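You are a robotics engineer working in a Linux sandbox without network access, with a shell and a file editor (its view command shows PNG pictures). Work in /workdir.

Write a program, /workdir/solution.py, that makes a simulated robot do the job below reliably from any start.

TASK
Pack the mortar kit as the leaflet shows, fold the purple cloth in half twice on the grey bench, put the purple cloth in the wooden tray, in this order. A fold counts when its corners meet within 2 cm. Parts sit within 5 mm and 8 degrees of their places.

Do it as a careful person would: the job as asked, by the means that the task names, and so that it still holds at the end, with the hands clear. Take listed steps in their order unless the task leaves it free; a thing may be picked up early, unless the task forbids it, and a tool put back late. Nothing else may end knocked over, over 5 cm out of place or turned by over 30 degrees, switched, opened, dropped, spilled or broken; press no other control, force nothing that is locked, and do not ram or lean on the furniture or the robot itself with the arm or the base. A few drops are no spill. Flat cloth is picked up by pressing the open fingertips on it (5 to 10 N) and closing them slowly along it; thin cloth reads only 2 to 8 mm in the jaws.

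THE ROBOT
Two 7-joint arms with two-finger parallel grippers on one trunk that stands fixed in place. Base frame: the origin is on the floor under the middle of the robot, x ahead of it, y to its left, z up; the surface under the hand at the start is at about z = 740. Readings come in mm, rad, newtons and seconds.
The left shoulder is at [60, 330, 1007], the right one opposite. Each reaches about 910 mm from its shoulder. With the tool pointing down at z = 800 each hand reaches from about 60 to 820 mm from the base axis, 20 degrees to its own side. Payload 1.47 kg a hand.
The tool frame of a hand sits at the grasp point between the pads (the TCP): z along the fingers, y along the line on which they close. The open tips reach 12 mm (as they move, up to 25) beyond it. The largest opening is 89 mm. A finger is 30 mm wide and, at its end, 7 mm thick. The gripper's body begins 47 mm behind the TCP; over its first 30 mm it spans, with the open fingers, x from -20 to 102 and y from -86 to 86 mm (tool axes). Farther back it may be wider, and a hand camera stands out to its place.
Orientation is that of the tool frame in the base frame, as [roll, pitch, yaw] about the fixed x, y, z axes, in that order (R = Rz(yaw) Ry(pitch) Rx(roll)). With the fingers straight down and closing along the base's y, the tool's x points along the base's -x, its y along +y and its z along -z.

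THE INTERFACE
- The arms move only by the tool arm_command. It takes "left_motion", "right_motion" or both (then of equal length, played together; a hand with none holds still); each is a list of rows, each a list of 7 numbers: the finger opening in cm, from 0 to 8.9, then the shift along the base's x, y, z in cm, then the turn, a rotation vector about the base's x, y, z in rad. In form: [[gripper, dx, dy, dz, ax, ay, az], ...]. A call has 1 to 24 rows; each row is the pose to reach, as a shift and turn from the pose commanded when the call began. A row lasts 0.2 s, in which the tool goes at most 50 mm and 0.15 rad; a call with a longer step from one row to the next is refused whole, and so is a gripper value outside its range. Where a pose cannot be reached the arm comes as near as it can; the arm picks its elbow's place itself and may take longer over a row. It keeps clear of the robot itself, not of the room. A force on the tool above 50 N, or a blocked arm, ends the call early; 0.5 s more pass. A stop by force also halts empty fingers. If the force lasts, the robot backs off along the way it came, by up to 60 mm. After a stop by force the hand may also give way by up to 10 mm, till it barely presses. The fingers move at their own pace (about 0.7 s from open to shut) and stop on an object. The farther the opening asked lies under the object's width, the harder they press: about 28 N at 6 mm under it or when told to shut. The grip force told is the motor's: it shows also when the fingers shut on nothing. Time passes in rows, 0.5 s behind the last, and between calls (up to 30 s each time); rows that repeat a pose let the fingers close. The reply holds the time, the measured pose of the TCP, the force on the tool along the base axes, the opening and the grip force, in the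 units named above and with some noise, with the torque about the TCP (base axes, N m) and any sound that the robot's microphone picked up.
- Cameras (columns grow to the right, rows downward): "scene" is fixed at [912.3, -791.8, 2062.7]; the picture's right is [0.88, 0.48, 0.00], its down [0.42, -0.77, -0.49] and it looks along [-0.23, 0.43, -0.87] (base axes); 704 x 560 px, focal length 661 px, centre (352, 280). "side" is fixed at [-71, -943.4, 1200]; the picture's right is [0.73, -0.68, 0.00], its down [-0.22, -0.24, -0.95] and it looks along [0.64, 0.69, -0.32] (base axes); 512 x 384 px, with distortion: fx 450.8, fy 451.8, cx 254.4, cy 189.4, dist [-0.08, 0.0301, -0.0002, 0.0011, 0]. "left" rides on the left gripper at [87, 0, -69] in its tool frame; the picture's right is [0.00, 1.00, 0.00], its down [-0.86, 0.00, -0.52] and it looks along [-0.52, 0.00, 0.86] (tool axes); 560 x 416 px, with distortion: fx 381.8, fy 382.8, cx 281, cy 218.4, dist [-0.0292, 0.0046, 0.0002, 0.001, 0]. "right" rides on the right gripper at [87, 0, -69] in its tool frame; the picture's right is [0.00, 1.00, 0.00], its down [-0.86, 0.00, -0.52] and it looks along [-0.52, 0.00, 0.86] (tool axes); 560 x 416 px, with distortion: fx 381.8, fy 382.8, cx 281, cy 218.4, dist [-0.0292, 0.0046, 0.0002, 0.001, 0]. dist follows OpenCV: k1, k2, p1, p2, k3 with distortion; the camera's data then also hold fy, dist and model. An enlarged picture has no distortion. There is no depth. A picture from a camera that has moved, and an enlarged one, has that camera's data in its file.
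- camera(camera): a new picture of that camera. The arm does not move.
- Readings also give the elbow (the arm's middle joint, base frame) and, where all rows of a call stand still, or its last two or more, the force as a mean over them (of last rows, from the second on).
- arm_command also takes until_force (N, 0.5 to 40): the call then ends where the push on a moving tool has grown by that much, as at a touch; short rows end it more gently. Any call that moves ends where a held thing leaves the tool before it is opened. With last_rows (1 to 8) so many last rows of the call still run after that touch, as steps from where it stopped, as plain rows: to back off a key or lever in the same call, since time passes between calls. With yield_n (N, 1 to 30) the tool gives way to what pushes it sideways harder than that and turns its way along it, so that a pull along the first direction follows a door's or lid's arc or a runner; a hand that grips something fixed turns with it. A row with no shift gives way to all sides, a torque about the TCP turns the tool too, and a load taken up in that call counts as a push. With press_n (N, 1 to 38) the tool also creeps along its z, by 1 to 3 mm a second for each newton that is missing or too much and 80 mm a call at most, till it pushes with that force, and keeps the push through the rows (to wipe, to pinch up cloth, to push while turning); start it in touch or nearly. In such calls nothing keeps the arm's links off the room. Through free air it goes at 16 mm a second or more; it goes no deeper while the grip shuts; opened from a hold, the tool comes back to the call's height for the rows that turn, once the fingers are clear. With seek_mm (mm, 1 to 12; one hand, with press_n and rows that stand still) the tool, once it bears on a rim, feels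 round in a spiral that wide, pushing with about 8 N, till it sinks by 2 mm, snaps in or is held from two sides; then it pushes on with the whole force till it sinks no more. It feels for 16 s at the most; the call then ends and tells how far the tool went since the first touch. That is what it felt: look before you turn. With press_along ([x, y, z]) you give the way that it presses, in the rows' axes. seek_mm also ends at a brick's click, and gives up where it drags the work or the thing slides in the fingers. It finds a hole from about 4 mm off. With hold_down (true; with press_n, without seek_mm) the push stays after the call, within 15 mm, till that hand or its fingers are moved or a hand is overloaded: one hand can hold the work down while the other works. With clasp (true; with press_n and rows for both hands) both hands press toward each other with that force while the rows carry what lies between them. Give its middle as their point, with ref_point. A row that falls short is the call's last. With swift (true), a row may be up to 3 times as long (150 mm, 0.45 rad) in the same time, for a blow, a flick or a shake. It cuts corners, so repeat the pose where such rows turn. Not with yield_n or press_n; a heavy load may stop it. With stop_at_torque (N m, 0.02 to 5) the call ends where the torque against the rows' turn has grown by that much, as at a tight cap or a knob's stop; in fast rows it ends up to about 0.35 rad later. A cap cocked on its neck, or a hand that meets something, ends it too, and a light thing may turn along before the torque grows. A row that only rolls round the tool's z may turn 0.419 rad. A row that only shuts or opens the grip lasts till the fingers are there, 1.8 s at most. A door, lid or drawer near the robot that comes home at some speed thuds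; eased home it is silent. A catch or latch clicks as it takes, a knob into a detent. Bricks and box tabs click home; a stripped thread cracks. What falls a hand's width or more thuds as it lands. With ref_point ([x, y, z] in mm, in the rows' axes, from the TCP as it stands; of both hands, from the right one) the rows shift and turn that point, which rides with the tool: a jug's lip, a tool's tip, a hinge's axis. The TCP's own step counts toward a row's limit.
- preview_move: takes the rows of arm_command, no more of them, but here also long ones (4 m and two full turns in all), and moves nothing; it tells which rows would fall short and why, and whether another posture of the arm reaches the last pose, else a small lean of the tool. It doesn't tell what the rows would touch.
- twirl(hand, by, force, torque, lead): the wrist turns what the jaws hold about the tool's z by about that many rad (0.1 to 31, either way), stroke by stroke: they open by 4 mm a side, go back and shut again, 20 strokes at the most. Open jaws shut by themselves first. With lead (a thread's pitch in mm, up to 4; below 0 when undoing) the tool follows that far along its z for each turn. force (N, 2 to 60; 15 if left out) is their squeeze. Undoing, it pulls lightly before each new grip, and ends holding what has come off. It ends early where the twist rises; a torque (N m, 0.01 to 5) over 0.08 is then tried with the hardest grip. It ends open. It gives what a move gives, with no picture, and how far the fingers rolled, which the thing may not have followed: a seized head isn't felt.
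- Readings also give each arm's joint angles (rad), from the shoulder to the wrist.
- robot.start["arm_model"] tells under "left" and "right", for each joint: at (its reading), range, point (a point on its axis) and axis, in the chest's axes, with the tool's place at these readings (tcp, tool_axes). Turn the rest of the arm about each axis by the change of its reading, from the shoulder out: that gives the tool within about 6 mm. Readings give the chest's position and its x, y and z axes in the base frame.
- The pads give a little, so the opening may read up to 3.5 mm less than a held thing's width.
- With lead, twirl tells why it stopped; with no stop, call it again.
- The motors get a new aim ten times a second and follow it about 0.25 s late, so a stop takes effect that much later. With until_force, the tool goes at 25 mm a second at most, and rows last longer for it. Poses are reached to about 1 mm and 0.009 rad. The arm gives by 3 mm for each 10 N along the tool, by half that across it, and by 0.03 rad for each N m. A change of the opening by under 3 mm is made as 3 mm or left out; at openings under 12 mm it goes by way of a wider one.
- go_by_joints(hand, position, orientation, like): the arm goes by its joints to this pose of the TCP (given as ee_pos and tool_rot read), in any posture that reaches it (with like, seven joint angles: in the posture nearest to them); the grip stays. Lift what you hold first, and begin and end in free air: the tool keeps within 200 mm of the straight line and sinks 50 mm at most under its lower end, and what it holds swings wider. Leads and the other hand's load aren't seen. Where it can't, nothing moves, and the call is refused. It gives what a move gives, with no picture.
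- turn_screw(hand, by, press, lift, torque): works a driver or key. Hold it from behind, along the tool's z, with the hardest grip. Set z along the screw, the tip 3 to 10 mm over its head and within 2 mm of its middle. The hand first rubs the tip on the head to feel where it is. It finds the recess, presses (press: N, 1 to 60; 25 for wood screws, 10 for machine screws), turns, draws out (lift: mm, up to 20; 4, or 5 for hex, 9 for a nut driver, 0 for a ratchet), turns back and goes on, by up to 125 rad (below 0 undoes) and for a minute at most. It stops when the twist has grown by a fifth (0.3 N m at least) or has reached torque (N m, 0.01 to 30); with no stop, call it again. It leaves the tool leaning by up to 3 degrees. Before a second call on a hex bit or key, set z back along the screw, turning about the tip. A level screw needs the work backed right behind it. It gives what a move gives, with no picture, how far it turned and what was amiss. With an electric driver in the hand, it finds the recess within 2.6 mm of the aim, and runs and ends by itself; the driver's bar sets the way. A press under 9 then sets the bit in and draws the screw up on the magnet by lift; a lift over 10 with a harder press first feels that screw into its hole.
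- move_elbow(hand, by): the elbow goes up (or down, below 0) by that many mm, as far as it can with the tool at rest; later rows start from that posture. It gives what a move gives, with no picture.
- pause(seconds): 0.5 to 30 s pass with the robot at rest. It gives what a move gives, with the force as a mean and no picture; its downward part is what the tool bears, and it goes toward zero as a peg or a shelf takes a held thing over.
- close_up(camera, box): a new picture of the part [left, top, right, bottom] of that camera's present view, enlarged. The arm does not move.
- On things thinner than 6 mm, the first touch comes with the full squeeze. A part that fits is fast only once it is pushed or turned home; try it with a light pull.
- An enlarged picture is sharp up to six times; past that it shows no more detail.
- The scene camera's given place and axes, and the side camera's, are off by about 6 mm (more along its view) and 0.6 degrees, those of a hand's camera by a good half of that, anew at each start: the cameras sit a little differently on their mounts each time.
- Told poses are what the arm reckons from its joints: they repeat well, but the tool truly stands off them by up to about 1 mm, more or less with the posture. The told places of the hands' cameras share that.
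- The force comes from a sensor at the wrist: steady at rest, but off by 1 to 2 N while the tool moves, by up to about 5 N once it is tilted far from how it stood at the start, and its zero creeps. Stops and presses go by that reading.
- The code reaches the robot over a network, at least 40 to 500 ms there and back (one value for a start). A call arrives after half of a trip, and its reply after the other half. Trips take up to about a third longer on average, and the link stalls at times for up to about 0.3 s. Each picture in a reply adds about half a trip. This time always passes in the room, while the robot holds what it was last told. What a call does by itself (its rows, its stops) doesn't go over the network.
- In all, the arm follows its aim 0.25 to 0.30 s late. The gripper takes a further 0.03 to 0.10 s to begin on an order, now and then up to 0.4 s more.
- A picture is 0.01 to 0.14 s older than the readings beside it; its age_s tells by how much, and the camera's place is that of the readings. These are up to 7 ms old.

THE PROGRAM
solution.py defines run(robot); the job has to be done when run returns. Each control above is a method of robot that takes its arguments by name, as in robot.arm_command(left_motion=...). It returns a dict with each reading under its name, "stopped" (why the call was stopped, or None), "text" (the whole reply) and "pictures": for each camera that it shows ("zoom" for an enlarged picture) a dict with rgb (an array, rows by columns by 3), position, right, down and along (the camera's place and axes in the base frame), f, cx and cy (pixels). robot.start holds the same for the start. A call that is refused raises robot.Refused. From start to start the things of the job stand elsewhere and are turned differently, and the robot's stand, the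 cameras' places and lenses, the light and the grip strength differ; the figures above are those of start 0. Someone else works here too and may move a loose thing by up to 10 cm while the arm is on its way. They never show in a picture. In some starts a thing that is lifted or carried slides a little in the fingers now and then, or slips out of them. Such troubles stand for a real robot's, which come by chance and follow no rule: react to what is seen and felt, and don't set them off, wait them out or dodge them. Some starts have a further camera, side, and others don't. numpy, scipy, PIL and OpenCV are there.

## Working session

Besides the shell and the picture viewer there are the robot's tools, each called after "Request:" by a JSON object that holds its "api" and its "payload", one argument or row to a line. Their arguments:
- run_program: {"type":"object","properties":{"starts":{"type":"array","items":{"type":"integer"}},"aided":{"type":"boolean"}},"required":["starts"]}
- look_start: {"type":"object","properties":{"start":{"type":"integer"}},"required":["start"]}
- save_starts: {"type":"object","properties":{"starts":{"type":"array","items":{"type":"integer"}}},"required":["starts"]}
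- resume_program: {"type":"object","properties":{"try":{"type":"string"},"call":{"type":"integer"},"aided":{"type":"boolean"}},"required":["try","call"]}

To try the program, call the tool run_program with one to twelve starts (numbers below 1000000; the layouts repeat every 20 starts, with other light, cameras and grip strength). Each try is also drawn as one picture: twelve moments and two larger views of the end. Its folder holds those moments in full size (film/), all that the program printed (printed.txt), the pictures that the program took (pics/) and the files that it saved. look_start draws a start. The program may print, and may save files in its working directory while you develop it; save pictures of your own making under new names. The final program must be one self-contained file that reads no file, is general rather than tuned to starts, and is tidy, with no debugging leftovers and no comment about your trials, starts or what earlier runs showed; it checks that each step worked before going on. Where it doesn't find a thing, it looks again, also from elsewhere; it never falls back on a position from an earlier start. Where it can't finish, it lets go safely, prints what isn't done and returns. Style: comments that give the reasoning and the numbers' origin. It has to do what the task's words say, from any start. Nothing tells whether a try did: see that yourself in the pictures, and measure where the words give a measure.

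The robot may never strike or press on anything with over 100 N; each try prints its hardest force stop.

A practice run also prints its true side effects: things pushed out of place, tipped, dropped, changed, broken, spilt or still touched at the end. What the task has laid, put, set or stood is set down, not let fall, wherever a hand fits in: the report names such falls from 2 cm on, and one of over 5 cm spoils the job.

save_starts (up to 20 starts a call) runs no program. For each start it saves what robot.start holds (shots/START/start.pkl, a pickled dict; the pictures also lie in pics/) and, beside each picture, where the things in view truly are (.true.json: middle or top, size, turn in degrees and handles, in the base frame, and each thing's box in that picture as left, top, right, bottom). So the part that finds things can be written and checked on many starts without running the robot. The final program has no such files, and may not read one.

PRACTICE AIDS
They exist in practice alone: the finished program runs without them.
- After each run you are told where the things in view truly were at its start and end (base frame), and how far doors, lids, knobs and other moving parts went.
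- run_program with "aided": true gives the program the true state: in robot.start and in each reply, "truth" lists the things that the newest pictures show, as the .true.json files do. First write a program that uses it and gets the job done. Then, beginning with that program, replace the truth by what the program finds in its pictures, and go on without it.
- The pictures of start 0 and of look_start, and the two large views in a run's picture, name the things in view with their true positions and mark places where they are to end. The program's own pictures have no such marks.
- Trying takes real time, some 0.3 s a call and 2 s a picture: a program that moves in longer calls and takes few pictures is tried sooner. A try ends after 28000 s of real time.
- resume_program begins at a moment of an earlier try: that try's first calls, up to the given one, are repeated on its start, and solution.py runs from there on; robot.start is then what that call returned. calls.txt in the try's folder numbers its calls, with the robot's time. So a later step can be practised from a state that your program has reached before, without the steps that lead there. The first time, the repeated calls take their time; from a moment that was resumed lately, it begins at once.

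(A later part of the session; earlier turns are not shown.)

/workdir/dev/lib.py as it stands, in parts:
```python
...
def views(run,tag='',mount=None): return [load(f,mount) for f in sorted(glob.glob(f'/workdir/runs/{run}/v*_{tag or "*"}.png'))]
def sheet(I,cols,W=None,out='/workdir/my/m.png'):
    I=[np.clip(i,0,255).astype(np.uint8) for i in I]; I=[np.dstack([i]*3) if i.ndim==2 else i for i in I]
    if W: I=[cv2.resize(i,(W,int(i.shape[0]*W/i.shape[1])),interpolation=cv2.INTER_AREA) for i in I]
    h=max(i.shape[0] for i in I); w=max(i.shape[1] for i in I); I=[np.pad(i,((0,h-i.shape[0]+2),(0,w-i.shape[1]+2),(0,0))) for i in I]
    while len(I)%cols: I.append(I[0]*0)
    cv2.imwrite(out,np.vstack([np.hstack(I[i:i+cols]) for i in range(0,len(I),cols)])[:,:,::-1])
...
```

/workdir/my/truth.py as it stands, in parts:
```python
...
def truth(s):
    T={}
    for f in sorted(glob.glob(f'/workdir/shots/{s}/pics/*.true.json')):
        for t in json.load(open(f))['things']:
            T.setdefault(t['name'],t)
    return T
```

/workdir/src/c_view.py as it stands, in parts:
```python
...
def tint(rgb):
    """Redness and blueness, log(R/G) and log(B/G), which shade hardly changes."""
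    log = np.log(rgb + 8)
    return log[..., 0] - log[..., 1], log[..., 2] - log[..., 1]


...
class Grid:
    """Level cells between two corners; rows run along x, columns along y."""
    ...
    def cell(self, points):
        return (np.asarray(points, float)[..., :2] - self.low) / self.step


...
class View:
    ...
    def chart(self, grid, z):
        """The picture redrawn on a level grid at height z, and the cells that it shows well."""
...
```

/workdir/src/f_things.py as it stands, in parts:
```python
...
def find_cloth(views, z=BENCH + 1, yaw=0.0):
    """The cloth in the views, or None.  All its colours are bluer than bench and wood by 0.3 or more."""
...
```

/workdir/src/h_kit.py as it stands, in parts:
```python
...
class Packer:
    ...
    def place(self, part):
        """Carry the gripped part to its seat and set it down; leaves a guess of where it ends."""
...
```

```bash
cd /workdir && cat src/i_cloth.py; cat dev/hooks.py dev/chooks.py dev/f1.py dev/cloth_only.py dev/lib.py
```

```text
# ---------------------------------------------------------------------------- the cloth

BOTH = {"left": 1, "right": -1}     # on which side of the cloth each hand works
FLAT_PINCH = 54.0       # opening for gathering flat cloth; wider leaves a ridge, narrower slips
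EDGE_PINCH = 46.0       # opening for pushing an edge up against the other finger
GRIP_LINE = 64.0        # the strip is held this far from its open side, just short of its middle
FLAP_END = 41.0         # the pinched hem, which unrolls to lie a few mm beyond the lower corners
NEAREST_STRIP = 480.0   # with the strip's open side nearer than this the wrists meet the trunk


class Folder:
    """Folds the cloth and takes it to the tray.

    First fold: both hands pinch up the long middle line, so that the halves hang alike, and lay
    them down.  Second fold: the right hand turns the strip's right end over onto its left end.
    Then it nips the round side of the packet and draws it into the tray, corners trailing.
    """

    def __init__(self, scene):
        self.scene, self.arms, self.things = scene, scene.arms, scene.things
        self.depth = self.length = None     # the open cloth's sides

    def see(self, stations, z=BENCH + 1):
        """Find the cloth from poses that depend on where it lies; stations(cloth) gives hand -> pose."""
        for attempt in range(4):
            guess = self.scene.cloth
            if guess:
                goals = {hand: np.r_[in_reach(hand, p[:3]), p[3:]] for hand, p in stations(guess).items()}
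                for hand in goals:
                    self.scene.rise(hand)
                self.arms.go(goals)
                cloth = find_cloth([self.arms.look(hand) for hand in goals], z, guess.yaw)
                self.scene.cloth = cloth
                if cloth and cloth.whole and np.linalg.norm(cloth.centre - guess.centre) < 25:
                    return cloth
            if not self.scene.cloth or attempt:
                self.scene.park("left")
                self.scene.cloth = find_cloth(self.scene.survey("right", attempt))
        raise GiveUp("the cloth cannot be seen as a whole")

    def see_ends(self):
        """Each hand looks at the end that it will grip."""
        return self.see(lambda cloth: {
            hand: pose(at_height(cloth.centre + side * cloth.left * (cloth.length / 2 - 15), BENCH + 200),
                       cloth.yaw - 90 * side, 89) for hand, side in BOTH.items()})

    def see_folded(self, z=BENCH + 2):
        """The right hand's camera looks straight down on the folded cloth's open side."""
        return self.see(lambda cloth: {"right": pose(at_height(
            cloth.centre + cloth.ahead * (cloth.depth / 2 - 35), BENCH + 70 + cloth.length / 2), cloth.yaw, 89)}, z)

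    def holds(self, hands):
        """Cloth reads 2 mm or more in the jaws, and nothing reads 0."""
        return all(self.arms.width(hand) > 1.0 for hand in hands)

    def pinch(self, poses, shift, force):
        """Press the open fingertips on the cloth and close them slowly, the hands moving by shift."""
        arms, paths = self.arms, {}
        for height in (75, 12):
            arms.go({hand: np.r_[p[:2], BENCH + height - tip_short(p[6]), p[3:]] for hand, p in poses.items()})
        for hand in poses:
            arms.touch(hand)
            start = arms.now(hand)
            end = pose(start[:3] + shift, start[3], 0)
            rows = np.r_[[start] * 3, np.linspace(start, end, 7 if np.any(shift) else 11), [end] * 3]
            rows[:, 2] += tip_short(start[6]) - tip_short(rows[:, 6])
            paths[hand] = rows
        arms.play(paths, press_n=force)
        return self.holds(poses)

    def strip_place(self, cloth):
        """Where the middle of the strip's open side is to lie.

        The strip and the fingers that work round it must keep off board and tray, and all must be
        in reach.  Within that, it is best in line with the tray and near where the cloth lies.
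        """
        half, width, tray = self.length / 2, self.depth / 2, self.things["tray"]
        room = np.concatenate([dotted(contour(profile, 0), 12.0)[0] for profile in (
            [(-width - 45, half + 6), (45, half + 6)], [(-GRIP_LINE - 15, half + 36), (-GRIP_LINE + 15, half + 36)])])
        nearest = max(self.scene.front + width + 20, NEAREST_STRIP)
        places = Grid((nearest, cloth.centre[1] - 90), (nearest + 200, cloth.centre[1] + 90), 5.0)
        places = places.points(BENCH).reshape(-1, 3)
        entry = tray.place - 200 * self.tray_axis()
        cost = np.abs(places[:, 0] - GRIP_LINE - min(entry[0], 520)) + 0.3 * np.abs(places[:, 1] - cloth.centre[1])
        for thing in (self.things["board"], tray):
            own = thing.own((places[:, None] + room).reshape(-1, 3))[:, :2]
            gap = (np.abs(own) - thing.shape.plan[0][:, :2].max(0)).max(1).reshape(len(places), -1).min(1)
            cost += 30 * np.maximum(10 - gap, 0)
        for hand, far in (("right", (-14, half, 0)), ("left", (-GRIP_LINE, 80, 0))):
            cost += 30 * np.maximum(np.linalg.norm((places + far - SHOULDER[hand])[:, :2], axis=1) - REACH + 10, 0)
        return places[cost.argmin()]

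    def first_fold(self):
        arms = self.arms
        for hand, side in BOTH.items():
            self.scene.rise(hand, BENCH + 200)
            arms.settle(hand, mirrored(hand, 450, 330, BENCH + 200), -90.0 * side)
        for _ in range(4):
            cloth = self.see_ends()
            self.depth, self.length = cloth.depth, cloth.length
            c = cloth.corners
            ends = {"left": (c[2] + c[3]) / 2, "right": (c[0] + c[1]) / 2}
            poses = {hand: pose(ends[hand] - side * cloth.left * 11, cloth.yaw - 90 * side, FLAT_PINCH)
                     for hand, side in BOTH.items()}
            if self.pinch(poses, np.zeros(3), 8.0):
                break
            arms.go({hand: arms.target(hand, opening=FLAT_PINCH) for hand in BOTH}, rows=4)
        else:
            raise GiveUp("the cloth cannot be pinched up")
        grips = [arms.tip(hand) for hand in BOTH]
        middle, yaw = np.mean(grips, axis=0), azimuth(grips[0] - grips[1]) - 90
        # The cloth does not stretch: 2 mm of slack a side keeps it from being pulled out of the jaws.
        half = np.linalg.norm(grips[0] - grips[1]) / 2 - 2
        hang = self.depth / 2 - FLAT_PINCH / 2
        goal = self.strip_place(cloth)
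        end = goal - heading(0) * (hang + 2)

        def both(p, height, yaw=0.0, lean=0.0, opening=0.0):
            return {hand: pose(at_height(p, BENCH + height) + side * half * heading(yaw + 90),
                               yaw - 90 * side, opening, (lean, 0)) for hand, side in BOTH.items()}

        # Up till it hangs clear of board and tray, over, and down toward the robot so that it trails.
        why = arms.through([both(middle, hang + 40, yaw), both(end + heading(0) * 180, hang + 40)], step=18.0)
        arms.go(both(end + heading(0) * 180, hang + 40), rows=3)
        arms.go(both(end + heading(0) * 86, hang - 20, lean=6), rows=10)
        arms.go(both(end, 16, lean=20), rows=14)
        arms.go(both(end, 16, lean=20, opening=24), rows=4)
        # Drawing the open fingers on toward the robot smooths the crease out.
        arms.go(both(end - heading(0) * 47, 31, lean=20, opening=24), step=12.0)
        arms.go(both(end - heading(0) * 47, 115, opening=24))
        self.scene.park("left")
        arms.settle("right", mirrored("right", 450, 200, BENCH + 200), 0.0)
        self.scene.cloth = Outline(goal - heading(0) * self.depth / 4, 0.0, self.depth / 2, self.length)

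    def second_fold(self):
        arms, hand = self.arms, "right"
        for _ in range(4):
            strip = self.see_folded()
            start, end = strip.corners[1:3] - strip.ahead * GRIP_LINE
            # The outer finger starts 5 off the edge and pushes it up against the inner one, which stays.
            if self.pinch({hand: pose(start + strip.left * (EDGE_PINCH / 2 - 5), strip.yaw, EDGE_PINCH)},
                          strip.left * EDGE_PINCH / 2, 6.0):
                break
            arms.move(hand, opening=EDGE_PINCH, rows=4)
        else:
            raise GiveUp("the strip cannot be pinched up")
        # A triangular way keeps the cloth slack, so that the lower half is not dragged along.
        start, end = arms.tip(hand), at_height(end - strip.left * (FLAP_END + 4), BENCH + 18)
        share = np.linspace(0, 1, 25)[1:, None]
        rise = 1 - np.hypot(2 * share - 1, 0.06)
        arms.play({hand: [pose(p, strip.yaw, 0) for p in start + share * (end - start) + 150 * np.maximum(rise, 0) * UP]})
        # The lower corner still shows, and the flap follows it if it has been dragged.
        lower, corner = find_cloth([arms.look(hand)], BENCH + 3, strip.yaw), strip.corners[2]
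        if lower:
            found = lower.points[(lower.points @ (strip.ahead + strip.left)).argmax()]
            self.dbg = found - corner
            if np.linalg.norm(found - corner) < 25:
                corner = found
        arms.move(hand, to=at_height(corner - strip.ahead * (GRIP_LINE - 2) - strip.left * FLAP_END, BENCH + 15), rows=2)
        arms.move(hand, opening=26, rows=4)
        arms.move(hand, by=strip.left * 45, step=10.0)
        arms.move(hand, by=UP * 45)
        self.press_hem(at_height(corner, BENCH + 2), strip)
        self.scene.cloth = Outline(strip.centre + strip.left * self.length / 4, strip.yaw, strip.depth, self.length / 2)

    def press_hem(self, corner, cloth):
        """The pinch leaves the hem bent up; stroke it flat with the shut fingers."""
        arms, hand = self.arms, "right"
        for back in (14, 48, 82):
            spot = corner - cloth.ahead * back
            way = [pose(at_height(spot - cloth.left * inside, corner[2] + height), cloth.yaw, 0)
                   for inside, height in ((36, 38), (36, 12), (8, 7))]
            arms.play({hand: between(arms.now(hand), way[0], rows=3) + between(*way[:2], rows=2)
                       + between(*way[1:], rows=4)})
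            arms.play({hand: [arms.now(hand)] * 4}, press_n=6.0)
            arms.move(hand, by=UP * 30)

    def tray_axis(self):
        """The way into the tray: across its longer sides, away from the cloth."""
        return heading(wrap(self.things["tray"].yaw + 90, -90, 180))

    def nip(self, packet):
        """Hold the packet down with the left hand and take its round side in the right one.

        Pinching from above misses the lowest layer, so the hand leans over till one finger lies on
        the bench, and that finger pushes the fold in between the jaws.
        """
        arms, left, lean = self.arms, packet.left, 52.0
        nose = at_height(packet.edge(packet.corners[2] - packet.ahead * 62, -left), BENCH)
        fingers = left * np.sin(np.radians(lean)) - UP * np.cos(np.radians(lean))
        closing = np.cross(fingers, packet.ahead)
        closing *= np.sign(closing[2])

        def lower_finger_at(inside, height, opening):
            gap = max(opening, 7.0)
            tip = nose + left * inside + UP * (height + 7 * closing[2]) + closing * gap / 2 + fingers * tip_short(gap)
            return pose(tip, packet.yaw, opening, left * lean)

        def holder_at(inside, height):
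            return pose(nose + left * inside + UP * height, packet.yaw, 0, -left * 20)

        arms.go({"right": lower_finger_at(-10, 60, 24)})
        arms.go({"left": holder_at(140, 110)})
        arms.go({"left": holder_at(80, 16), "right": lower_finger_at(-10, 7, 24)})
        arms.touch("left", force=8.0)
        arms.touch("right", force=2.0)
        bench = arms.tip("right")[2] - lower_finger_at(-10, 0, 24)[2]
        arms.go({"right": lower_finger_at(14, bench, 24)}, rows=5)
        shut = lower_finger_at(18, bench + 3, 0)
        arms.play({"right": between(arms.now("right"), shut, rows=5) + [shut] * 3})
        arms.go({"left": holder_at(110, 60)})
        self.scene.park("left")
        return self.holds(["right"])

    def transfer(self):
        arms, hand = self.arms, "right"
        packet = self.see_folded()
        self.nip(packet)
        start, tray, axis = arms.now(hand), self.things["tray"], self.tray_axis()
        first, last = at_height(start, BENCH), tray.place - axis * 150
        pull = np.linalg.norm(last - first) / 3
        rows = []
        for t in np.linspace(0, 1, 15)[1:]:
            # A cubic curve leaves along the packet and arrives along the tray's axis.
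            p = ((1 - t) ** 2 * ((1 + 2 * t) * first - 3 * t * pull * packet.left)
                 + t ** 2 * ((3 - 2 * t) * last - 3 * (1 - t) * pull * axis))
            yaw = packet.yaw + t * (azimuth(axis) + 90 - packet.yaw)
            height = np.interp(t, [0, 0.6], [start[2], BENCH + 60])
            rows.append(pose(at_height(p, height), yaw, 0, heading(yaw + 90) * (52 - 27 * t)))
        arms.play({hand: rows})
        arms.move(hand, to=tray.place + axis * 52 + UP * 50, step=14.0)
        arms.move(hand, to=tray.place + axis * 72 + UP * 19, step=10.0)
        arms.move(hand, by=UP * 4, opening=24, rows=4)
        arms.move(hand, by=axis * 16 + UP * 30, step=8.0)
        arms.move(hand, by=UP * 80)
        self.scene.cloth = Outline(tray.place, azimuth(axis) + 90, packet.depth, packet.length)
        self.see_folded(BENCH + 8)

# ---- development hooks (never in the final program)
import pickle,time
def log(*a):
    with open('log.txt','a') as f: print(*[np.round(x,1).tolist() if isinstance(x,np.ndarray) else round(x,2) if isinstance(x,float) else x for x in a],file=f)
SHOTS=[0]; TRUTH={}
def look_saved(self,hand,tag=''):
    r=self.robot.camera(camera=hand); p=r['pictures'][hand]; T={t['name']:t for t in r.get('truth',[])}; TRUTH.update(T)
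    import inspect; tag=tag or inspect.stack()[1].function
    name=f'v{SHOTS[0]:03d}_{tag}'; SHOTS[0]+=1
    cv2.imwrite(name+'.png',np.asarray(p['rgb'])[:,:,::-1])
    pickle.dump(dict(pic={k:v for k,v in p.items() if k!='rgb'},hand=hand,mount=self.camera[hand].mount,white=self.camera[hand].white,tip=self.tip(hand),rot=self.rotation(hand).as_quat(),width=self.width(hand),truth=T,t=self.state['t']),open(name+'.pkl','wb'))
    v=View(p,self.camera[hand],self.tip(hand),self.rotation(hand),self.width(hand)); v.name=name; return v
Arms.look=look_saved
_play=Arms.play
def play_logged(self,paths,**o):
    why=_play(self,paths,**o)
    if why and 'as much as was asked' not in why: log('STOP',self.state['t'],why[:100],*[(h,self.tip(h).round().tolist(),np.round(paths[h][-1][:4]).tolist(),np.round(self.state[h+'_joint angles'],1).tolist()) for h in paths])
    return why
Arms.play=play_logged
NAMES=dict(mortar='brass mortar',sieve='cup sieve',cover='knobbed cover',pestle='brass pestle',brush='small brush',scoop='powder scoop',board='kit board',tray='wooden tray')
def err(t):
    T=TRUTH.get(NAMES[t.name])
    if not T: return t.name,t.place,t.yaw,t.score
    return t.name,'err',t.place-at_height(T['centre'],T['foot_top_z'][0]),float(wrap(t.yaw-T['yaw'],0,t.shape.period if t.name!='tray' else 90)) if t.shape.period else 0,'z',T['foot_top_z'][0],'tilt',T['tilt'],'score',t.score
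def traced(cls,name,show=lambda self,r,*a:()):
    f=getattr(cls,name)
    def g(self,*a,**k):
        r=f(self,*a,**k); log(round(self.arms.state['t']),name,*show(self,r,*a)); return r
    setattr(cls,name,g)
traced(Scene,'find',lambda s,r,n,*a:err(s.things[n]) if r else (n,'NOT FOUND'))
traced(Packer,'measure_board',lambda s,r:(*err(s.things['board']),s.arms.camera['left'].mount[:3]))
traced(Packer,'pick',lambda s,r,p:(p.name,r,s.arms.now('left')[3],s.arms.width('left')))
traced(Packer,'in_hand',lambda s,r,p,o,tw,v:(*s.dbg,'slide',spin(-s.arms.now('left')[3]).apply(r[0]-v.tip)-o,*err(Thing(p.name,r[0],azimuth(r[1].apply([1,0,0]))))) if r else ('NONE',*s.dbg,*err(p)))
traced(Packer,'move_board',lambda s,r,b:err(b))
traced(Packer,'seated',lambda s,r,p:(r,p.place-s.seat(p.name).place) if p.place[2]>741 else ())
_go=Arms.go
def go_logged(self,goals,*a,**k):
    r=_go(self,goals,*a,**k)
    if k.get('until_force'): log('   touch',*[self.tip(h) for h in goals],bool(r))
    return r
Arms.go=go_logged
def spread(C): return round(max(np.linalg.norm(a-b) for a in C for b in C))
def cloth_truth(yaw):
    C=np.array(TRUTH['purple cloth']['own_corners']); return C,spin(-yaw).apply(C[:3]-C[3]).round().astype(int).tolist()
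def show_see(s,r,*a):
    o=['seen',r.centre[:2],'yaw',r.yaw,'size',round(r.depth),round(r.length),'fill',float(r.fill)]
    if 'purple cloth' not in TRUTH: return o
    C,rel=cloth_truth(r.yaw)
    if r.depth>200: return o+['err',(r.corners-C)[:,:2].round().astype(int).tolist()]
    if r.length>270: return o+['gaps',(C[1]-C[0]).astype(int).tolist(),(C[2]-C[3]).astype(int).tolist(),'err',(r.corners[1:3]-[(C[0]+C[1])/2,(C[2]+C[3])/2])[:,:2].round().astype(int).tolist()]
    return o+['SPREAD',spread(C),rel,'err',spin(-r.yaw).apply(r.corners[2]-C.mean(0))[:2],'nose',float((r.edge(r.corners[2]-r.ahead*62,-r.left)-C.mean(0))@r.left)]
traced(Folder,'see',show_see)
traced(Folder,'pinch',lambda s,r,p,*a:(r,[s.arms.width(h) for h in p]))
traced(Folder,'nip',lambda s,r,*a:(r,s.arms.width('right')))
traced(Folder,'strip_place',lambda s,r,c:(r[:2],'from',c.centre[:2],'front',s.scene.front))
traced(Folder,'second_fold',lambda s,r:(getattr(s,'dbg',None),))
def run(robot):
    scene=Scene(Arms(robot))
    try:
        scene.first_look(); Packer(scene).pack_all()
        f=Folder(scene); f.first_fold(); f.second_fold(); f.transfer()
    except GiveUp as e: log('GIVEUP',e); print(e)
def quick_start(robot):
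    """cloth-only practice: things from truth, parts in the way put on the board"""
    scene=Scene(Arms(robot)); arms=scene.arms; V={}
    for hand in ("left","right"): arms.settle(hand, mirrored(hand, 500, 330, SURVEY_HEIGHT), -90.0 if hand == "left" else 90.0)
    for hand in ("right","left"):
        V[hand]=scene.survey(hand); calibrate(arms.camera[hand],V[hand])
        if hand=='right': scene.park(hand)
    for n,m in NAMES.items():
        T=TRUTH[m]; scene.things[n]=Thing(n,at_height(T['centre'],BENCH),T['yaw']+(90 if n=='tray' else 0))
    scene.cloth=find_cloth(V['left']+V['right']); scene.front=scene.obstacles()[:,0].min(); B=scene.things['board'].place; k=0
    for n in ('scoop','cover','brush','pestle','mortar','sieve'):
        t=scene.things[n]
        if t.place[1]>scene.cloth.corners[3,1]+110: continue
        y=wrap(t.yaw,-30,180) if t.shape.period else -60; c=at_height(t.place,746); w=PARTS[n].width
        for i in range(1):
            arms.through([{'left':pose(c+UP*90,y,w+25)},{'left':pose(c,y,w+25)}]); arms.move('left',opening=w-10,rows=4)
            q=at_height(B+[-60+60*(k%3),-20+100*(k//3),0],746+30)
            arms.through([{'left':pose(c+UP*75,y,w-10)},{'left':pose(q+UP*45,-90,w-10)},{'left':pose(q,-90,w-10)}]); arms.move('left',opening=w+12,rows=3); arms.move('left',by=UP*80); k+=1
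    return scene
def probe(f,tag,ref,hand='right'):
    f.arms.look(hand,tag); T=TRUTH['purple cloth']; C=np.array(T['own_corners']); R=spin(-ref.yaw); o=ref.corners[2]*[1,1,0]+[0,0,740]
    log('  ',tag.ljust(6),R.apply(C-o).round().astype(int).tolist(),'mid',R.apply(T['centre']-o).round().astype(int).tolist()[:2],'top',T['top_z'],'spread',spread(C))
def pop(default={}):
    import fcntl
    with open('/workdir/queue.txt','r+') as f:
        fcntl.flock(f,fcntl.LOCK_EX); L=f.read().split('\n'); f.seek(0); f.truncate(); f.write('\n'.join(L[1:]))
    log('VARIANT',L[0]); return {**default,**eval(L[0] or '{}')}
def resumed(robot,run):
    import glob
    scene=Scene(Arms(robot)); arms=scene.arms
    for f in sorted(glob.glob(f'/workdir/runs/{run}/v*.pkl')):
        d=pickle.load(open(f,'rb')); arms.camera[d['hand']].mount=d['mount']; arms.camera[d['hand']].white=d['white']
        if d['t']<=robot.start['t']+1: TRUTH.update(d['truth'])
    for n,m in NAMES.items():
        T=TRUTH[m]; scene.things[n]=Thing(n,at_height(T['centre'],T['foot_top_z'][0]),T['yaw']+(90 if n=='tray' else 0))
    for h in SHOULDER: arms.opening[h]=arms.width(h) if robot.start[h+'_grasp_force']<5 else 0
    scene.front=scene.things['board'].place[0]-300
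    scene.cloth=Outline(np.array(TRUTH['purple cloth']['centre']),0,141,363)
    f=Folder(scene); f.depth,f.length=282,362
    return f
import glob,pickle,os,sys
for f in sorted(glob.glob('/workdir/src/*.py')): exec(compile(open(f).read(),f,'exec'))
def load(f,mount=None):
    d=pickle.load(open(f[:-4]+'.pkl','rb')); p=dict(d['pic'],rgb=cv2.imread(f[:-4]+'.png')[:,:,::-1])
    cam=Camera(); cam.mount=d['mount']; cam.white=d.get('white',cam.white)
    v=View(p,cam if mount is None else mount,d['tip'],Rot.from_quat(d['rot']),d['width']); v.truth=d['truth']; v.name=os.path.basename(f)[:-4]; v.hand=d['hand']; return v
def views(run,tag='',mount=None): return [load(f,mount) for f in sorted(glob.glob(f'/workdir/runs/{run}/v*_{tag or "*"}.png'))]
def sheet(I,cols,W=None,out='/workdir/my/m.png'):
    I=[np.clip(i,0,255).astype(np.uint8) for i in I]; I=[np.dstack([i]*3) if i.ndim==2 else i for i in I]
    if W: I=[cv2.resize(i,(W,int(i.shape[0]*W/i.shape[1])),interpolation=cv2.INTER_AREA) for i in I]
    h=max(i.shape[0] for i in I); w=max(i.shape[1] for i in I); I=[np.pad(i,((0,h-i.shape[0]+2),(0,w-i.shape[1]+2),(0,0))) for i in I]
    while len(I)%cols: I.append(I[0]*0)
    cv2.imwrite(out,np.vstack([np.hstack(I[i:i+cols]) for i in range(0,len(I),cols)])[:,:,::-1])
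np.set_printoptions(precision=2,suppress=True,linewidth=150)
NAMES=dict(mortar='brass mortar',sieve='cup sieve',cover='knobbed cover',pestle='brass pestle',brush='small brush',scoop='powder scoop',board='kit board',tray='wooden tray')
def overlay(v,shape,place,turn,S=3,R=None,gain=1.2):
    pts,_=shape.outline(v,place,turn); px=v.project(place+turn.apply(pts)); c=(px.max(0)+px.min(0))/2; R=R or (px.max(0)-px.min(0)).max()/2+15; S=200/R
    M=np.array([[S,0,200-S*c[0]],[0,S,200-S*c[1]]]); im=np.clip(cv2.warpAffine(v.rgb,M,(400,400),flags=cv2.INTER_CUBIC)*gain,0,255).astype(np.uint8)
    for p in px: cv2.circle(im,tuple(np.round((M@[*p,1])*4).astype(int)),4,(255,0,0),-1,cv2.LINE_AA,2)
    return im

def cams(run):
    f=f'/tmp/cam_{run}.pkl'
    if not os.path.exists(f):
        C={}
        for h in 'lr': c=Camera(); calibrate(c,views(run,'s'+h)); C[h]=(c.mount,c.white)
        pickle.dump(C,open(f,'wb'))
    o={}
    for h,(m,w) in pickle.load(open(f,'rb')).items(): o[h]=Camera(); o[h].mount=m; o[h].white=w
    return o
```

```bash
cd /workdir && tail -32 runs/037_start44/log.txt; ls runs/037_start44 | tail -30; ls runs/037_start44/film; tail -50 runs/037_start44/calls.txt | cut -c1-170
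```

```text
224 find brush err [-0.3, -0.0, 0.0] 0.57 z 740.0 tilt 0 score 0.6
224 seated
   touch [283.6, 146.4, 746.2] False
232 pick brush True -102.43 18.8
241 in_hand 0.58 0.59 [0.3, 0.8, 4.5, -0.2] slide [-0.0, 0.0, 0.0] brush err [0.8, 1.4, -0.1] -0.1 z 778.0 tilt 0 score 1.0
241 move_board board err [0.1, 0.9, 0.0] 0.05 z 740.0 tilt 0 score 0.65
   touch [527.8, 195.3, 769.0] True
256 find brush err [-0.4, 0.2, -0.2] 0.04 z 763.0 tilt 0 score 0.63
256 seated True [-0.2, -1.4, -0.2]
266 find scoop err [0.2, -0.1, 0.0] 0.53 z 740.0 tilt 0 score 0.58
266 seated
   touch [337.9, -21.5, 745.6] False
273 pick scoop True -87.47 30.0
281 in_hand 0.56 0.58 [-1.0, 0.0, 5.1, 1.4] slide [0.0, 0.0, -0.0] scoop err [0.3, 1.8, -0.5] 0.05 z 782.0 tilt 0 score 1.0
281 move_board board err [0.7, 0.5, 0.0] 0.21 z 740.0 tilt 0 score 0.61
   touch [475.5, 225.8, 769.0] True
297 find scoop err [-0.1, 0.5, -0.3] -0.36 z 763.0 tilt 0 score 0.61
297 seated True [-0.5, -1.1, -0.3]
312 see seen [527.0, -135.5] yaw -8.58 size 281 362 fill 0.94 err [[1, 1], [-1, 0], [0, 0], [1, -1]]
   touch [552.7, 32.2, 738.7] True
   touch [501.3, -304.1, 739.6] True
327 pinch True [2.4, 2.4]
327 strip_place [505.0, -110.5] from [527.0, -135.5] front 253.22
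352 see seen [436.8, -106.5] yaw 0.23 size 142 367 fill 0.92 gaps [0, 6, 2] [3, 5, 1] err [[-1, -2], [0, 2]]
   touch [444.5, -275.1, 740.7] True
362 pinch True [6.4]
390 second_fold [1.0, -48.0, 1.0]
393 see seen [437.0, -9.8] yaw -2.52 size 149 182 fill 0.96 SPREAD 13 [[3, 2, 12], [0, 5, 6], [3, 5, 2]] err [0.5, 1.0] nose -179.63
   touch [447.4, -23.0, 744.1] True
   touch [442.9, -105.1, 756.0] True
429 nip True 5.6
445 see seen [460.0, -442.8] yaw 12.87 size 144 184 fill 0.95 SPREAD 23 [[7, -14, 12], [3, -11, 6], [1, 5, 1]] err [-3.0, 8.1] nose -179.07
v027_hover_over.pkl
v027_hover_over.png
v028_hover_over.pkl
v028_hover_over.png
v029_place.pkl
v029_place.png
v030_hover_over.pkl
v030_hover_over.png
v031_hover_over.pkl
v031_hover_over.png
v032_hover_over.pkl
v032_hover_over.png
v033_place.pkl
v033_place.png
v034_hover_over.pkl
v034_hover_over.png
v035_hover_over.pkl
v035_hover_over.png
v036_see.pkl
v036_see.png
v037_see.pkl
v037_see.png
v038_see.pkl
v038_see.png
v039_second_fold.pkl
v039_second_fold.png
v040_see.pkl
v040_see.png
v041_see.pkl
v041_see.png
00_0s.png
01_19s.png
02_39s.png
03_96s.png
04_116s.png
05_144s.png
06_174s.png
07_205s.png
08_245s.png
09_315s.png
10_371s.png
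11_445s.png
144 335.3 s arm_command
145 339.0 s arm_command
146 340.8 s arm_command
147 342.6 s arm_command
148 344.4 s arm_command
149 345.8 s arm_command
150 348.0 s go_by_joints
151 350.6 s go_by_joints
152 352.1 s arm_command
153 352.3 s camera
154 354.8 s arm_command
155 355.9 s arm_command
156 358.2 s arm_command
157 361.6 s arm_command
158 367.1 s arm_command
159 367.4 s camera
160 369.1 s arm_command
161 371.1 s arm_command
162 372.8 s arm_command
163 374.0 s arm_command
164 376.6 s arm_command
165 378.1 s arm_command
166 379.3 s arm_command
167 381.9 s arm_command
168 383.5 s arm_command
169 384.6 s arm_command
170 387.2 s arm_command
171 388.7 s arm_command
172 389.9 s arm_command
173 391.2 s arm_command
174 392.6 s arm_command
175 392.8 s camera
176 395.4 s arm_command
177 398.9 s arm_command
178 400.3 s arm_command
179 403.1 s arm_command
180 405.0 s arm_command
181 406.8 s arm_command
182 423.8 s arm_command
183 425.1 s arm_command
184 426.9 s arm_command
185 428.7 s go_by_joints
186 432.2 s arm_command
187 436.0 s arm_command
188 437.6 s arm_command
189 439.1 s arm_command
190 440.9 s arm_command
191 442.2 s arm_command
192 444.6 s arm_command
193 444.9 s camera
```

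```bash
cd /workdir && for s in 40 41 42 43 45 46 47 48 49 50 51; do echo == $s; grep -E " see | pinch | nip |strip_place|second_fold" runs/037_start$s/log.txt | cut -c1-190 | grep -v SPREAD; done
```

```text
== 40
311 see seen [612.0, -173.0] yaw -4.45 size 282 361 fill 0.94 err [[1, 1], [-1, 1], [0, -2], [1, -1]]
332 pinch True [2.9, 2.9]
332 strip_place [585.0, -143.0] from [612.0, -173.0] front 303.47
358 see seen [519.5, -138.5] yaw 0.16 size 142 366 fill 0.92 gaps [2, 5, 2] [4, 5, 2] err [[0, 0], [1, 2]]
367 pinch True [6.0]
396 second_fold [-5.0, -42.0, 1.0]
428 nip True 11.2
== 41
295 see seen [561.0, -72.5] yaw -4.59 size 282 362 fill 0.94 err [[-1, 1], [-2, 1], [-1, -1], [1, 0]]
311 pinch True [2.4, 2.4]
311 strip_place [585.0, -67.5] from [561.0, -72.5] front 283.58
336 see seen [517.5, -64.0] yaw 0.0 size 141 367 fill 0.92 gaps [1, 5, 1] [3, 5, 2] err [[-4, -2], [-2, 2]]
345 pinch True [6.4]
373 second_fold [-2.0, -50.0, 1.0]
397 nip True 11.2
== 42
331 see seen [584.5, -154.8] yaw -3.66 size 281 360 fill 0.94 err [[1, 2], [-1, 1], [-1, -2], [0, 0]]
345 pinch True [2.3, 2.3]
345 strip_place [585.0, -159.8] from [584.5, -154.8] front 267.35
372 see seen [518.2, -155.8] yaw -0.23 size 141 367 fill 0.92 gaps [1, 5, 1] [2, 5, 2] err [[-2, -2], [-1, 2]]
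382 pinch True [6.1]
411 second_fold [-2.0, -53.0, 1.0]
444 nip True 10.6
== 43
306 see seen [562.2, -72.8] yaw -4.36 size 282 362 fill 0.94 err [[1, 1], [0, 1], [0, -1], [1, -1]]
325 pinch True [2.5, 2.5]
325 strip_place [585.0, -67.8] from [562.2, -72.8] front 278.43
350 see seen [516.8, -63.0] yaw -0.23 size 142 366 fill 0.91 gaps [1, 5, 1] [3, 5, 2] err [[-2, 0], [0, 4]]
360 pinch True [7.5]
388 second_fold [3.0, -52.0, 1.0]
422 nip True 11.2
== 45
339 see seen [587.5, 13.5] yaw -3.8 size 280 362 fill 0.94 err [[1, 0], [-3, 0], [-1, -2], [1, -1]]
358 pinch True [2.3, 2.7]
358 strip_place [545.0, -21.5] from [587.5, 13.5] front 262.72
384 see seen [479.2, -19.0] yaw 0.23 size 141 366 fill 0.92 gaps [1, 5, 1] [3, 4, 1] err [[-2, -2], [0, 0]]
393 pinch True [5.9]
422 second_fold [2.0, -49.0, 1.0]
448 nip True 11.7
== 46
361 see seen [523.5, -33.8] yaw -5.58 size 282 360 fill 0.94 err [[0, 2], [-2, 2], [0, -2], [1, -1]]
376 pinch True [2.3, 2.3]
376 strip_place [575.0, -53.8] from [523.5, -33.8] front 246.74
405 see seen [508.5, -49.8] yaw 0.31 size 143 366 fill 0.93 gaps [1, 6, 2] [3, 6, 2] err [[0, 1], [0, 3]]
416 pinch True [7.5]
448 second_fold [-10.0, -53.0, 1.0]
477 nip True 10.9
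== 47
290 see seen [562.0, -122.8] yaw -4.76 size 281 362 fill 0.94 err [[0, 1], [-2, 1], [1, -1], [2, -1]]
305 pinch True [2.4, 2.4]
305 strip_place [480.0, -122.8] from [562.0, -122.8] front 278.95
330 see seen [413.0, -119.0] yaw 0.31 size 142 365 fill 0.92 gaps [1, 5, 1] [3, 4, 2] err [[-2, 0], [0, 2]]
339 pinch True [7.6]
366 second_fold [2.0, -50.0, 1.0]
392 nip True 10.8
== 48
358 see seen [575.2, -5.8] yaw -7.25 size 281 360 fill 0.94 err [[1, 1], [-1, 1], [0, -3], [2, -1]]
373 pinch True [2.4, 2.4]
373 strip_place [550.0, -25.8] from [575.2, -5.8] front 291.37
398 see seen [483.8, -21.2] yaw 0.23 size 142 367 fill 0.92 gaps [1, 5, 1] [3, 5, 2] err [[0, 0], [0, 2]]
406 pinch True [6.0]
433 second_fold [-4.0, -45.0, 1.0]
457 nip True 8.8
== 49
283 see seen [560.5, -171.8] yaw -4.59 size 281 363 fill 0.94 err [[-1, 1], [-3, 2], [-2, 0], [1, 1]]
296 pinch True [2.4, 2.4]
296 strip_place [510.0, -151.8] from [560.5, -171.8] front 280.81
320 see seen [442.2, -148.2] yaw 0.24 size 141 365 fill 0.92 gaps [1, 5, 1] [4, 5, 1] err [[-2, 2], [-2, 2]]
328 pinch True [7.3]
355 second_fold [3.0, -42.0, 1.0]
381 nip True 3.3
== 50
317 see seen [520.2, -48.0] yaw -4.53 size 281 361 fill 0.94 err [[0, 2], [-3, 2], [0, -1], [1, 1]]
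330 pinch True [2.4, 2.4]
330 strip_place [550.0, -58.0] from [520.2, -48.0] front 254.94
355 see seen [480.5, -53.8] yaw -0.31 size 142 366 fill 0.92 gaps [1, 5, 1] [3, 4, 2] err [[-4, 0], [-2, 3]]
364 pinch True [6.9]
391 second_fold [-1.0, -50.0, 1.0]
421 nip True 10.8
== 51
306 see seen [622.2, -129.8] yaw -8.67 size 283 362 fill 0.94 err [[1, 2], [0, 1], [1, 0], [1, 0]]
322 pinch True [2.6, 2.6]
322 strip_place [582.0, -119.8] from [622.2, -129.8] front 340.46
350 see seen [514.5, -114.5] yaw 0.16 size 142 367 fill 0.93 gaps [1, 5, 1] [2, 5, 2] err [[0, 0], [0, 4]]
359 pinch True [7.7]
388 second_fold [1.0, -46.0, 1.0]
423 nip True 11.2
```

```bash
cd /workdir && for s in 40 41 44 48 49; do echo == $s; tail -20 runs/037_start$s/calls.txt | awk '{printf "%s ", $2}'; echo; done; python -c "
exec(open('dev/lib.py').read())
I=[]
for s in (44,40):
    V=views(f'037_start{s}','second_fold')+views(f'037_start{s}','see')[-2:]
    I+=[v.rgb for v in V]
sheet(I,3)
"; ls runs/037_start44 | grep -v '^v0'
```

```text
== 40
398.4 398.6 401.4 405.3 406.9 409.9 411.9 413.7 421.6 423.5 425.3 428.0 431.6 435.4 437.0 439.1 440.9 442.2 444.6 444.8 
== 41
375.5 375.7 378.2 381.3 382.6 385.5 387.4 389.1 392.2 393.4 395.1 396.8 400.4 404.1 405.6 407.7 409.6 410.7 412.3 412.5 
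== 44
392.6 392.8 395.4 398.9 400.3 403.1 405.0 406.8 423.8 425.1 426.9 428.7 432.2 436.0 437.6 439.1 440.9 442.2 444.6 444.9 
== 48
435.7 435.9 438.2 441.4 442.9 445.7 447.4 449.1 451.8 453.7 455.4 456.9 460.4 464.1 465.7 467.1 468.8 470.1 471.7 471.8 
== 49
357.1 357.3 359.8 362.9 364.9 367.7 369.5 371.1 374.4 375.6 378.0 380.6 384.2 387.8 389.3 390.7 392.4 393.5 395.0 395.1 
calls.txt
film
film.png
log.txt
pics
printed.txt
solution.py
```

View /workdir/my/m.png

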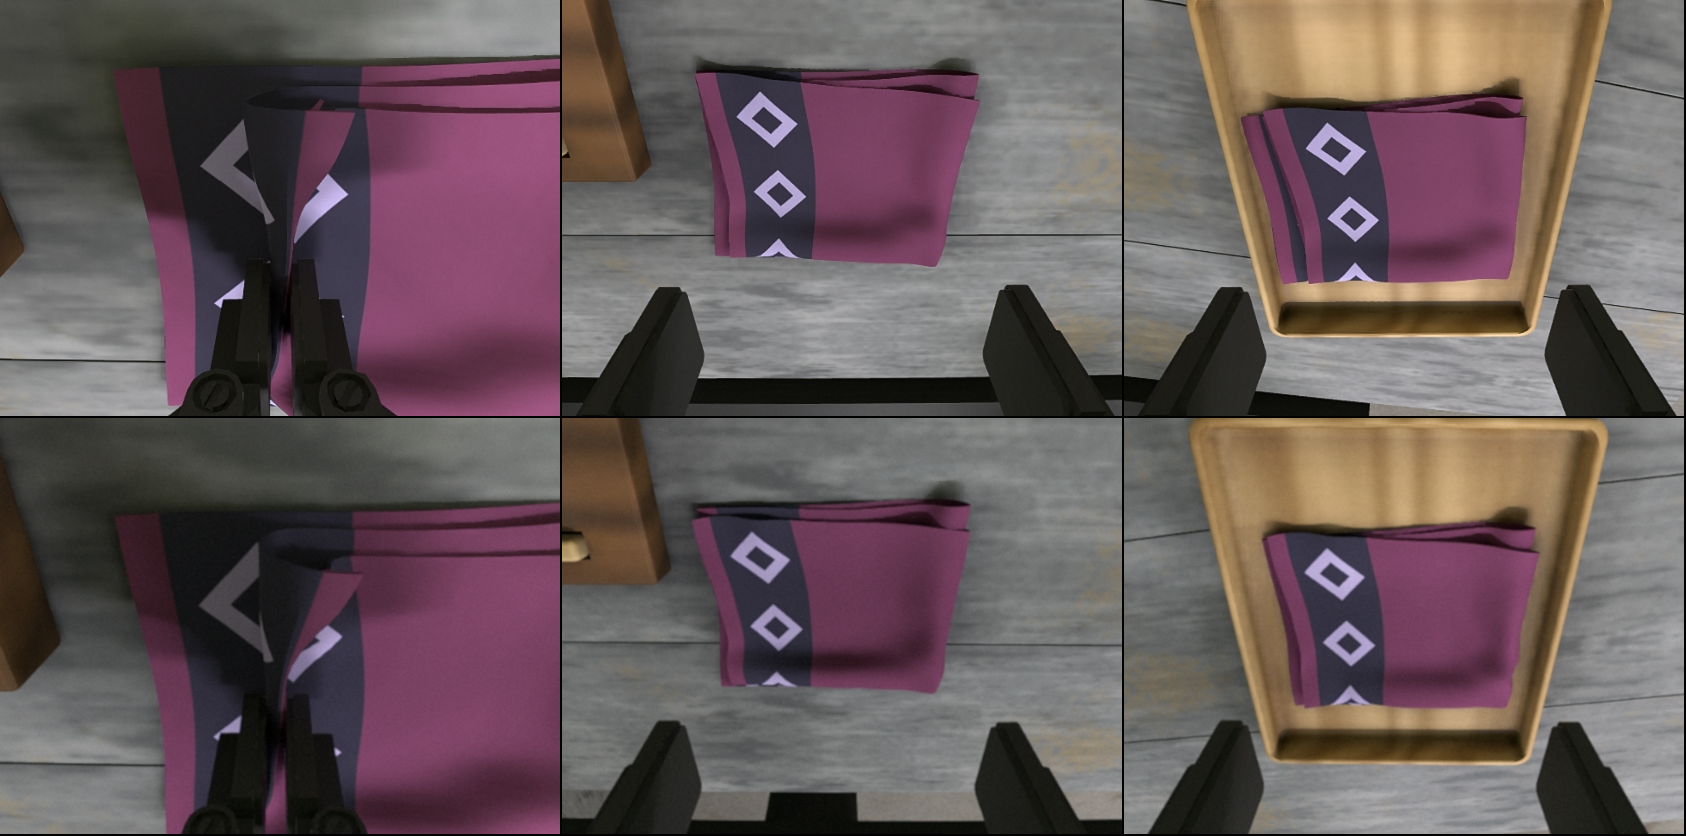

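```bash
cd /workdir; cat > /tmp/t1.py <<'E'
exec(open('/workdir/dev/lib.py').read())
I=[]
for s in (44,40,46):
    v=views(f'037_start{s}','second_fold')[0]
    C=np.array(v.truth['purple cloth']['own_corners'])
    g=Grid(C[3,:2]-[110,120],C[3,:2]+[40,30],0.5)
    rgb,seen=v.chart(g,743)
    r,b=tint(rgb)
    c=find_cloth([v],743,0)
    m=np.zeros(g.shape); 
    ce=g.cell(c.points).round().astype(int); ok=(ce>=0).all(1)&(ce<g.shape).all(1); m[tuple(ce[ok].T)]=255
    I+=[(rgb*seen[...,None])[::-1,::-1],(b*400+60)[::-1,::-1],(r*300+60)[::-1,::-1],m[::-1,::-1]]
    print(s,C.round().tolist(),v.place.round(), [ (round(float(r[160,k]),2),round(float(b[160,k]),2)) for k in (290,260,235,225,215,200,180)])
sheet(I,4)
E
python /tmp/t1.py
```

```text
44 [[505.0, 19.0, 753.0], [505.0, 13.0, 763.0], [510.0, 75.0, 742.0], [507.0, 69.0, 741.0]] [530.  29. 850.] [(0.0, -0.03), (-0.01, -0.08), (0.55, 0.19), (0.53, 0.19), (0.04, 0.08), (0.08, 0.09), (0.08, 0.14)]
40 [[583.0, -17.0, 760.0], [584.0, -23.0, 764.0], [592.0, 43.0, 743.0], [588.0, 38.0, 741.0]] [617.  -4. 851.] [(-0.0, 0.01), (-0.01, 0.0), (0.57, 0.31), (0.56, 0.26), (0.02, 0.02), (-0.01, 0.07), (0.05, 0.07)]
46 [[575.0, 70.0, 751.0], [574.0, 66.0, 760.0], [583.0, 130.0, 743.0], [579.0, 125.0, 741.0]] [603.  86. 850.] [(0.0, -0.02), (-0.0, -0.03), (0.57, 0.3), (0.48, 0.21), (0.01, -0.01), (0.04, 0.08), (0.08, 0.14)]
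```

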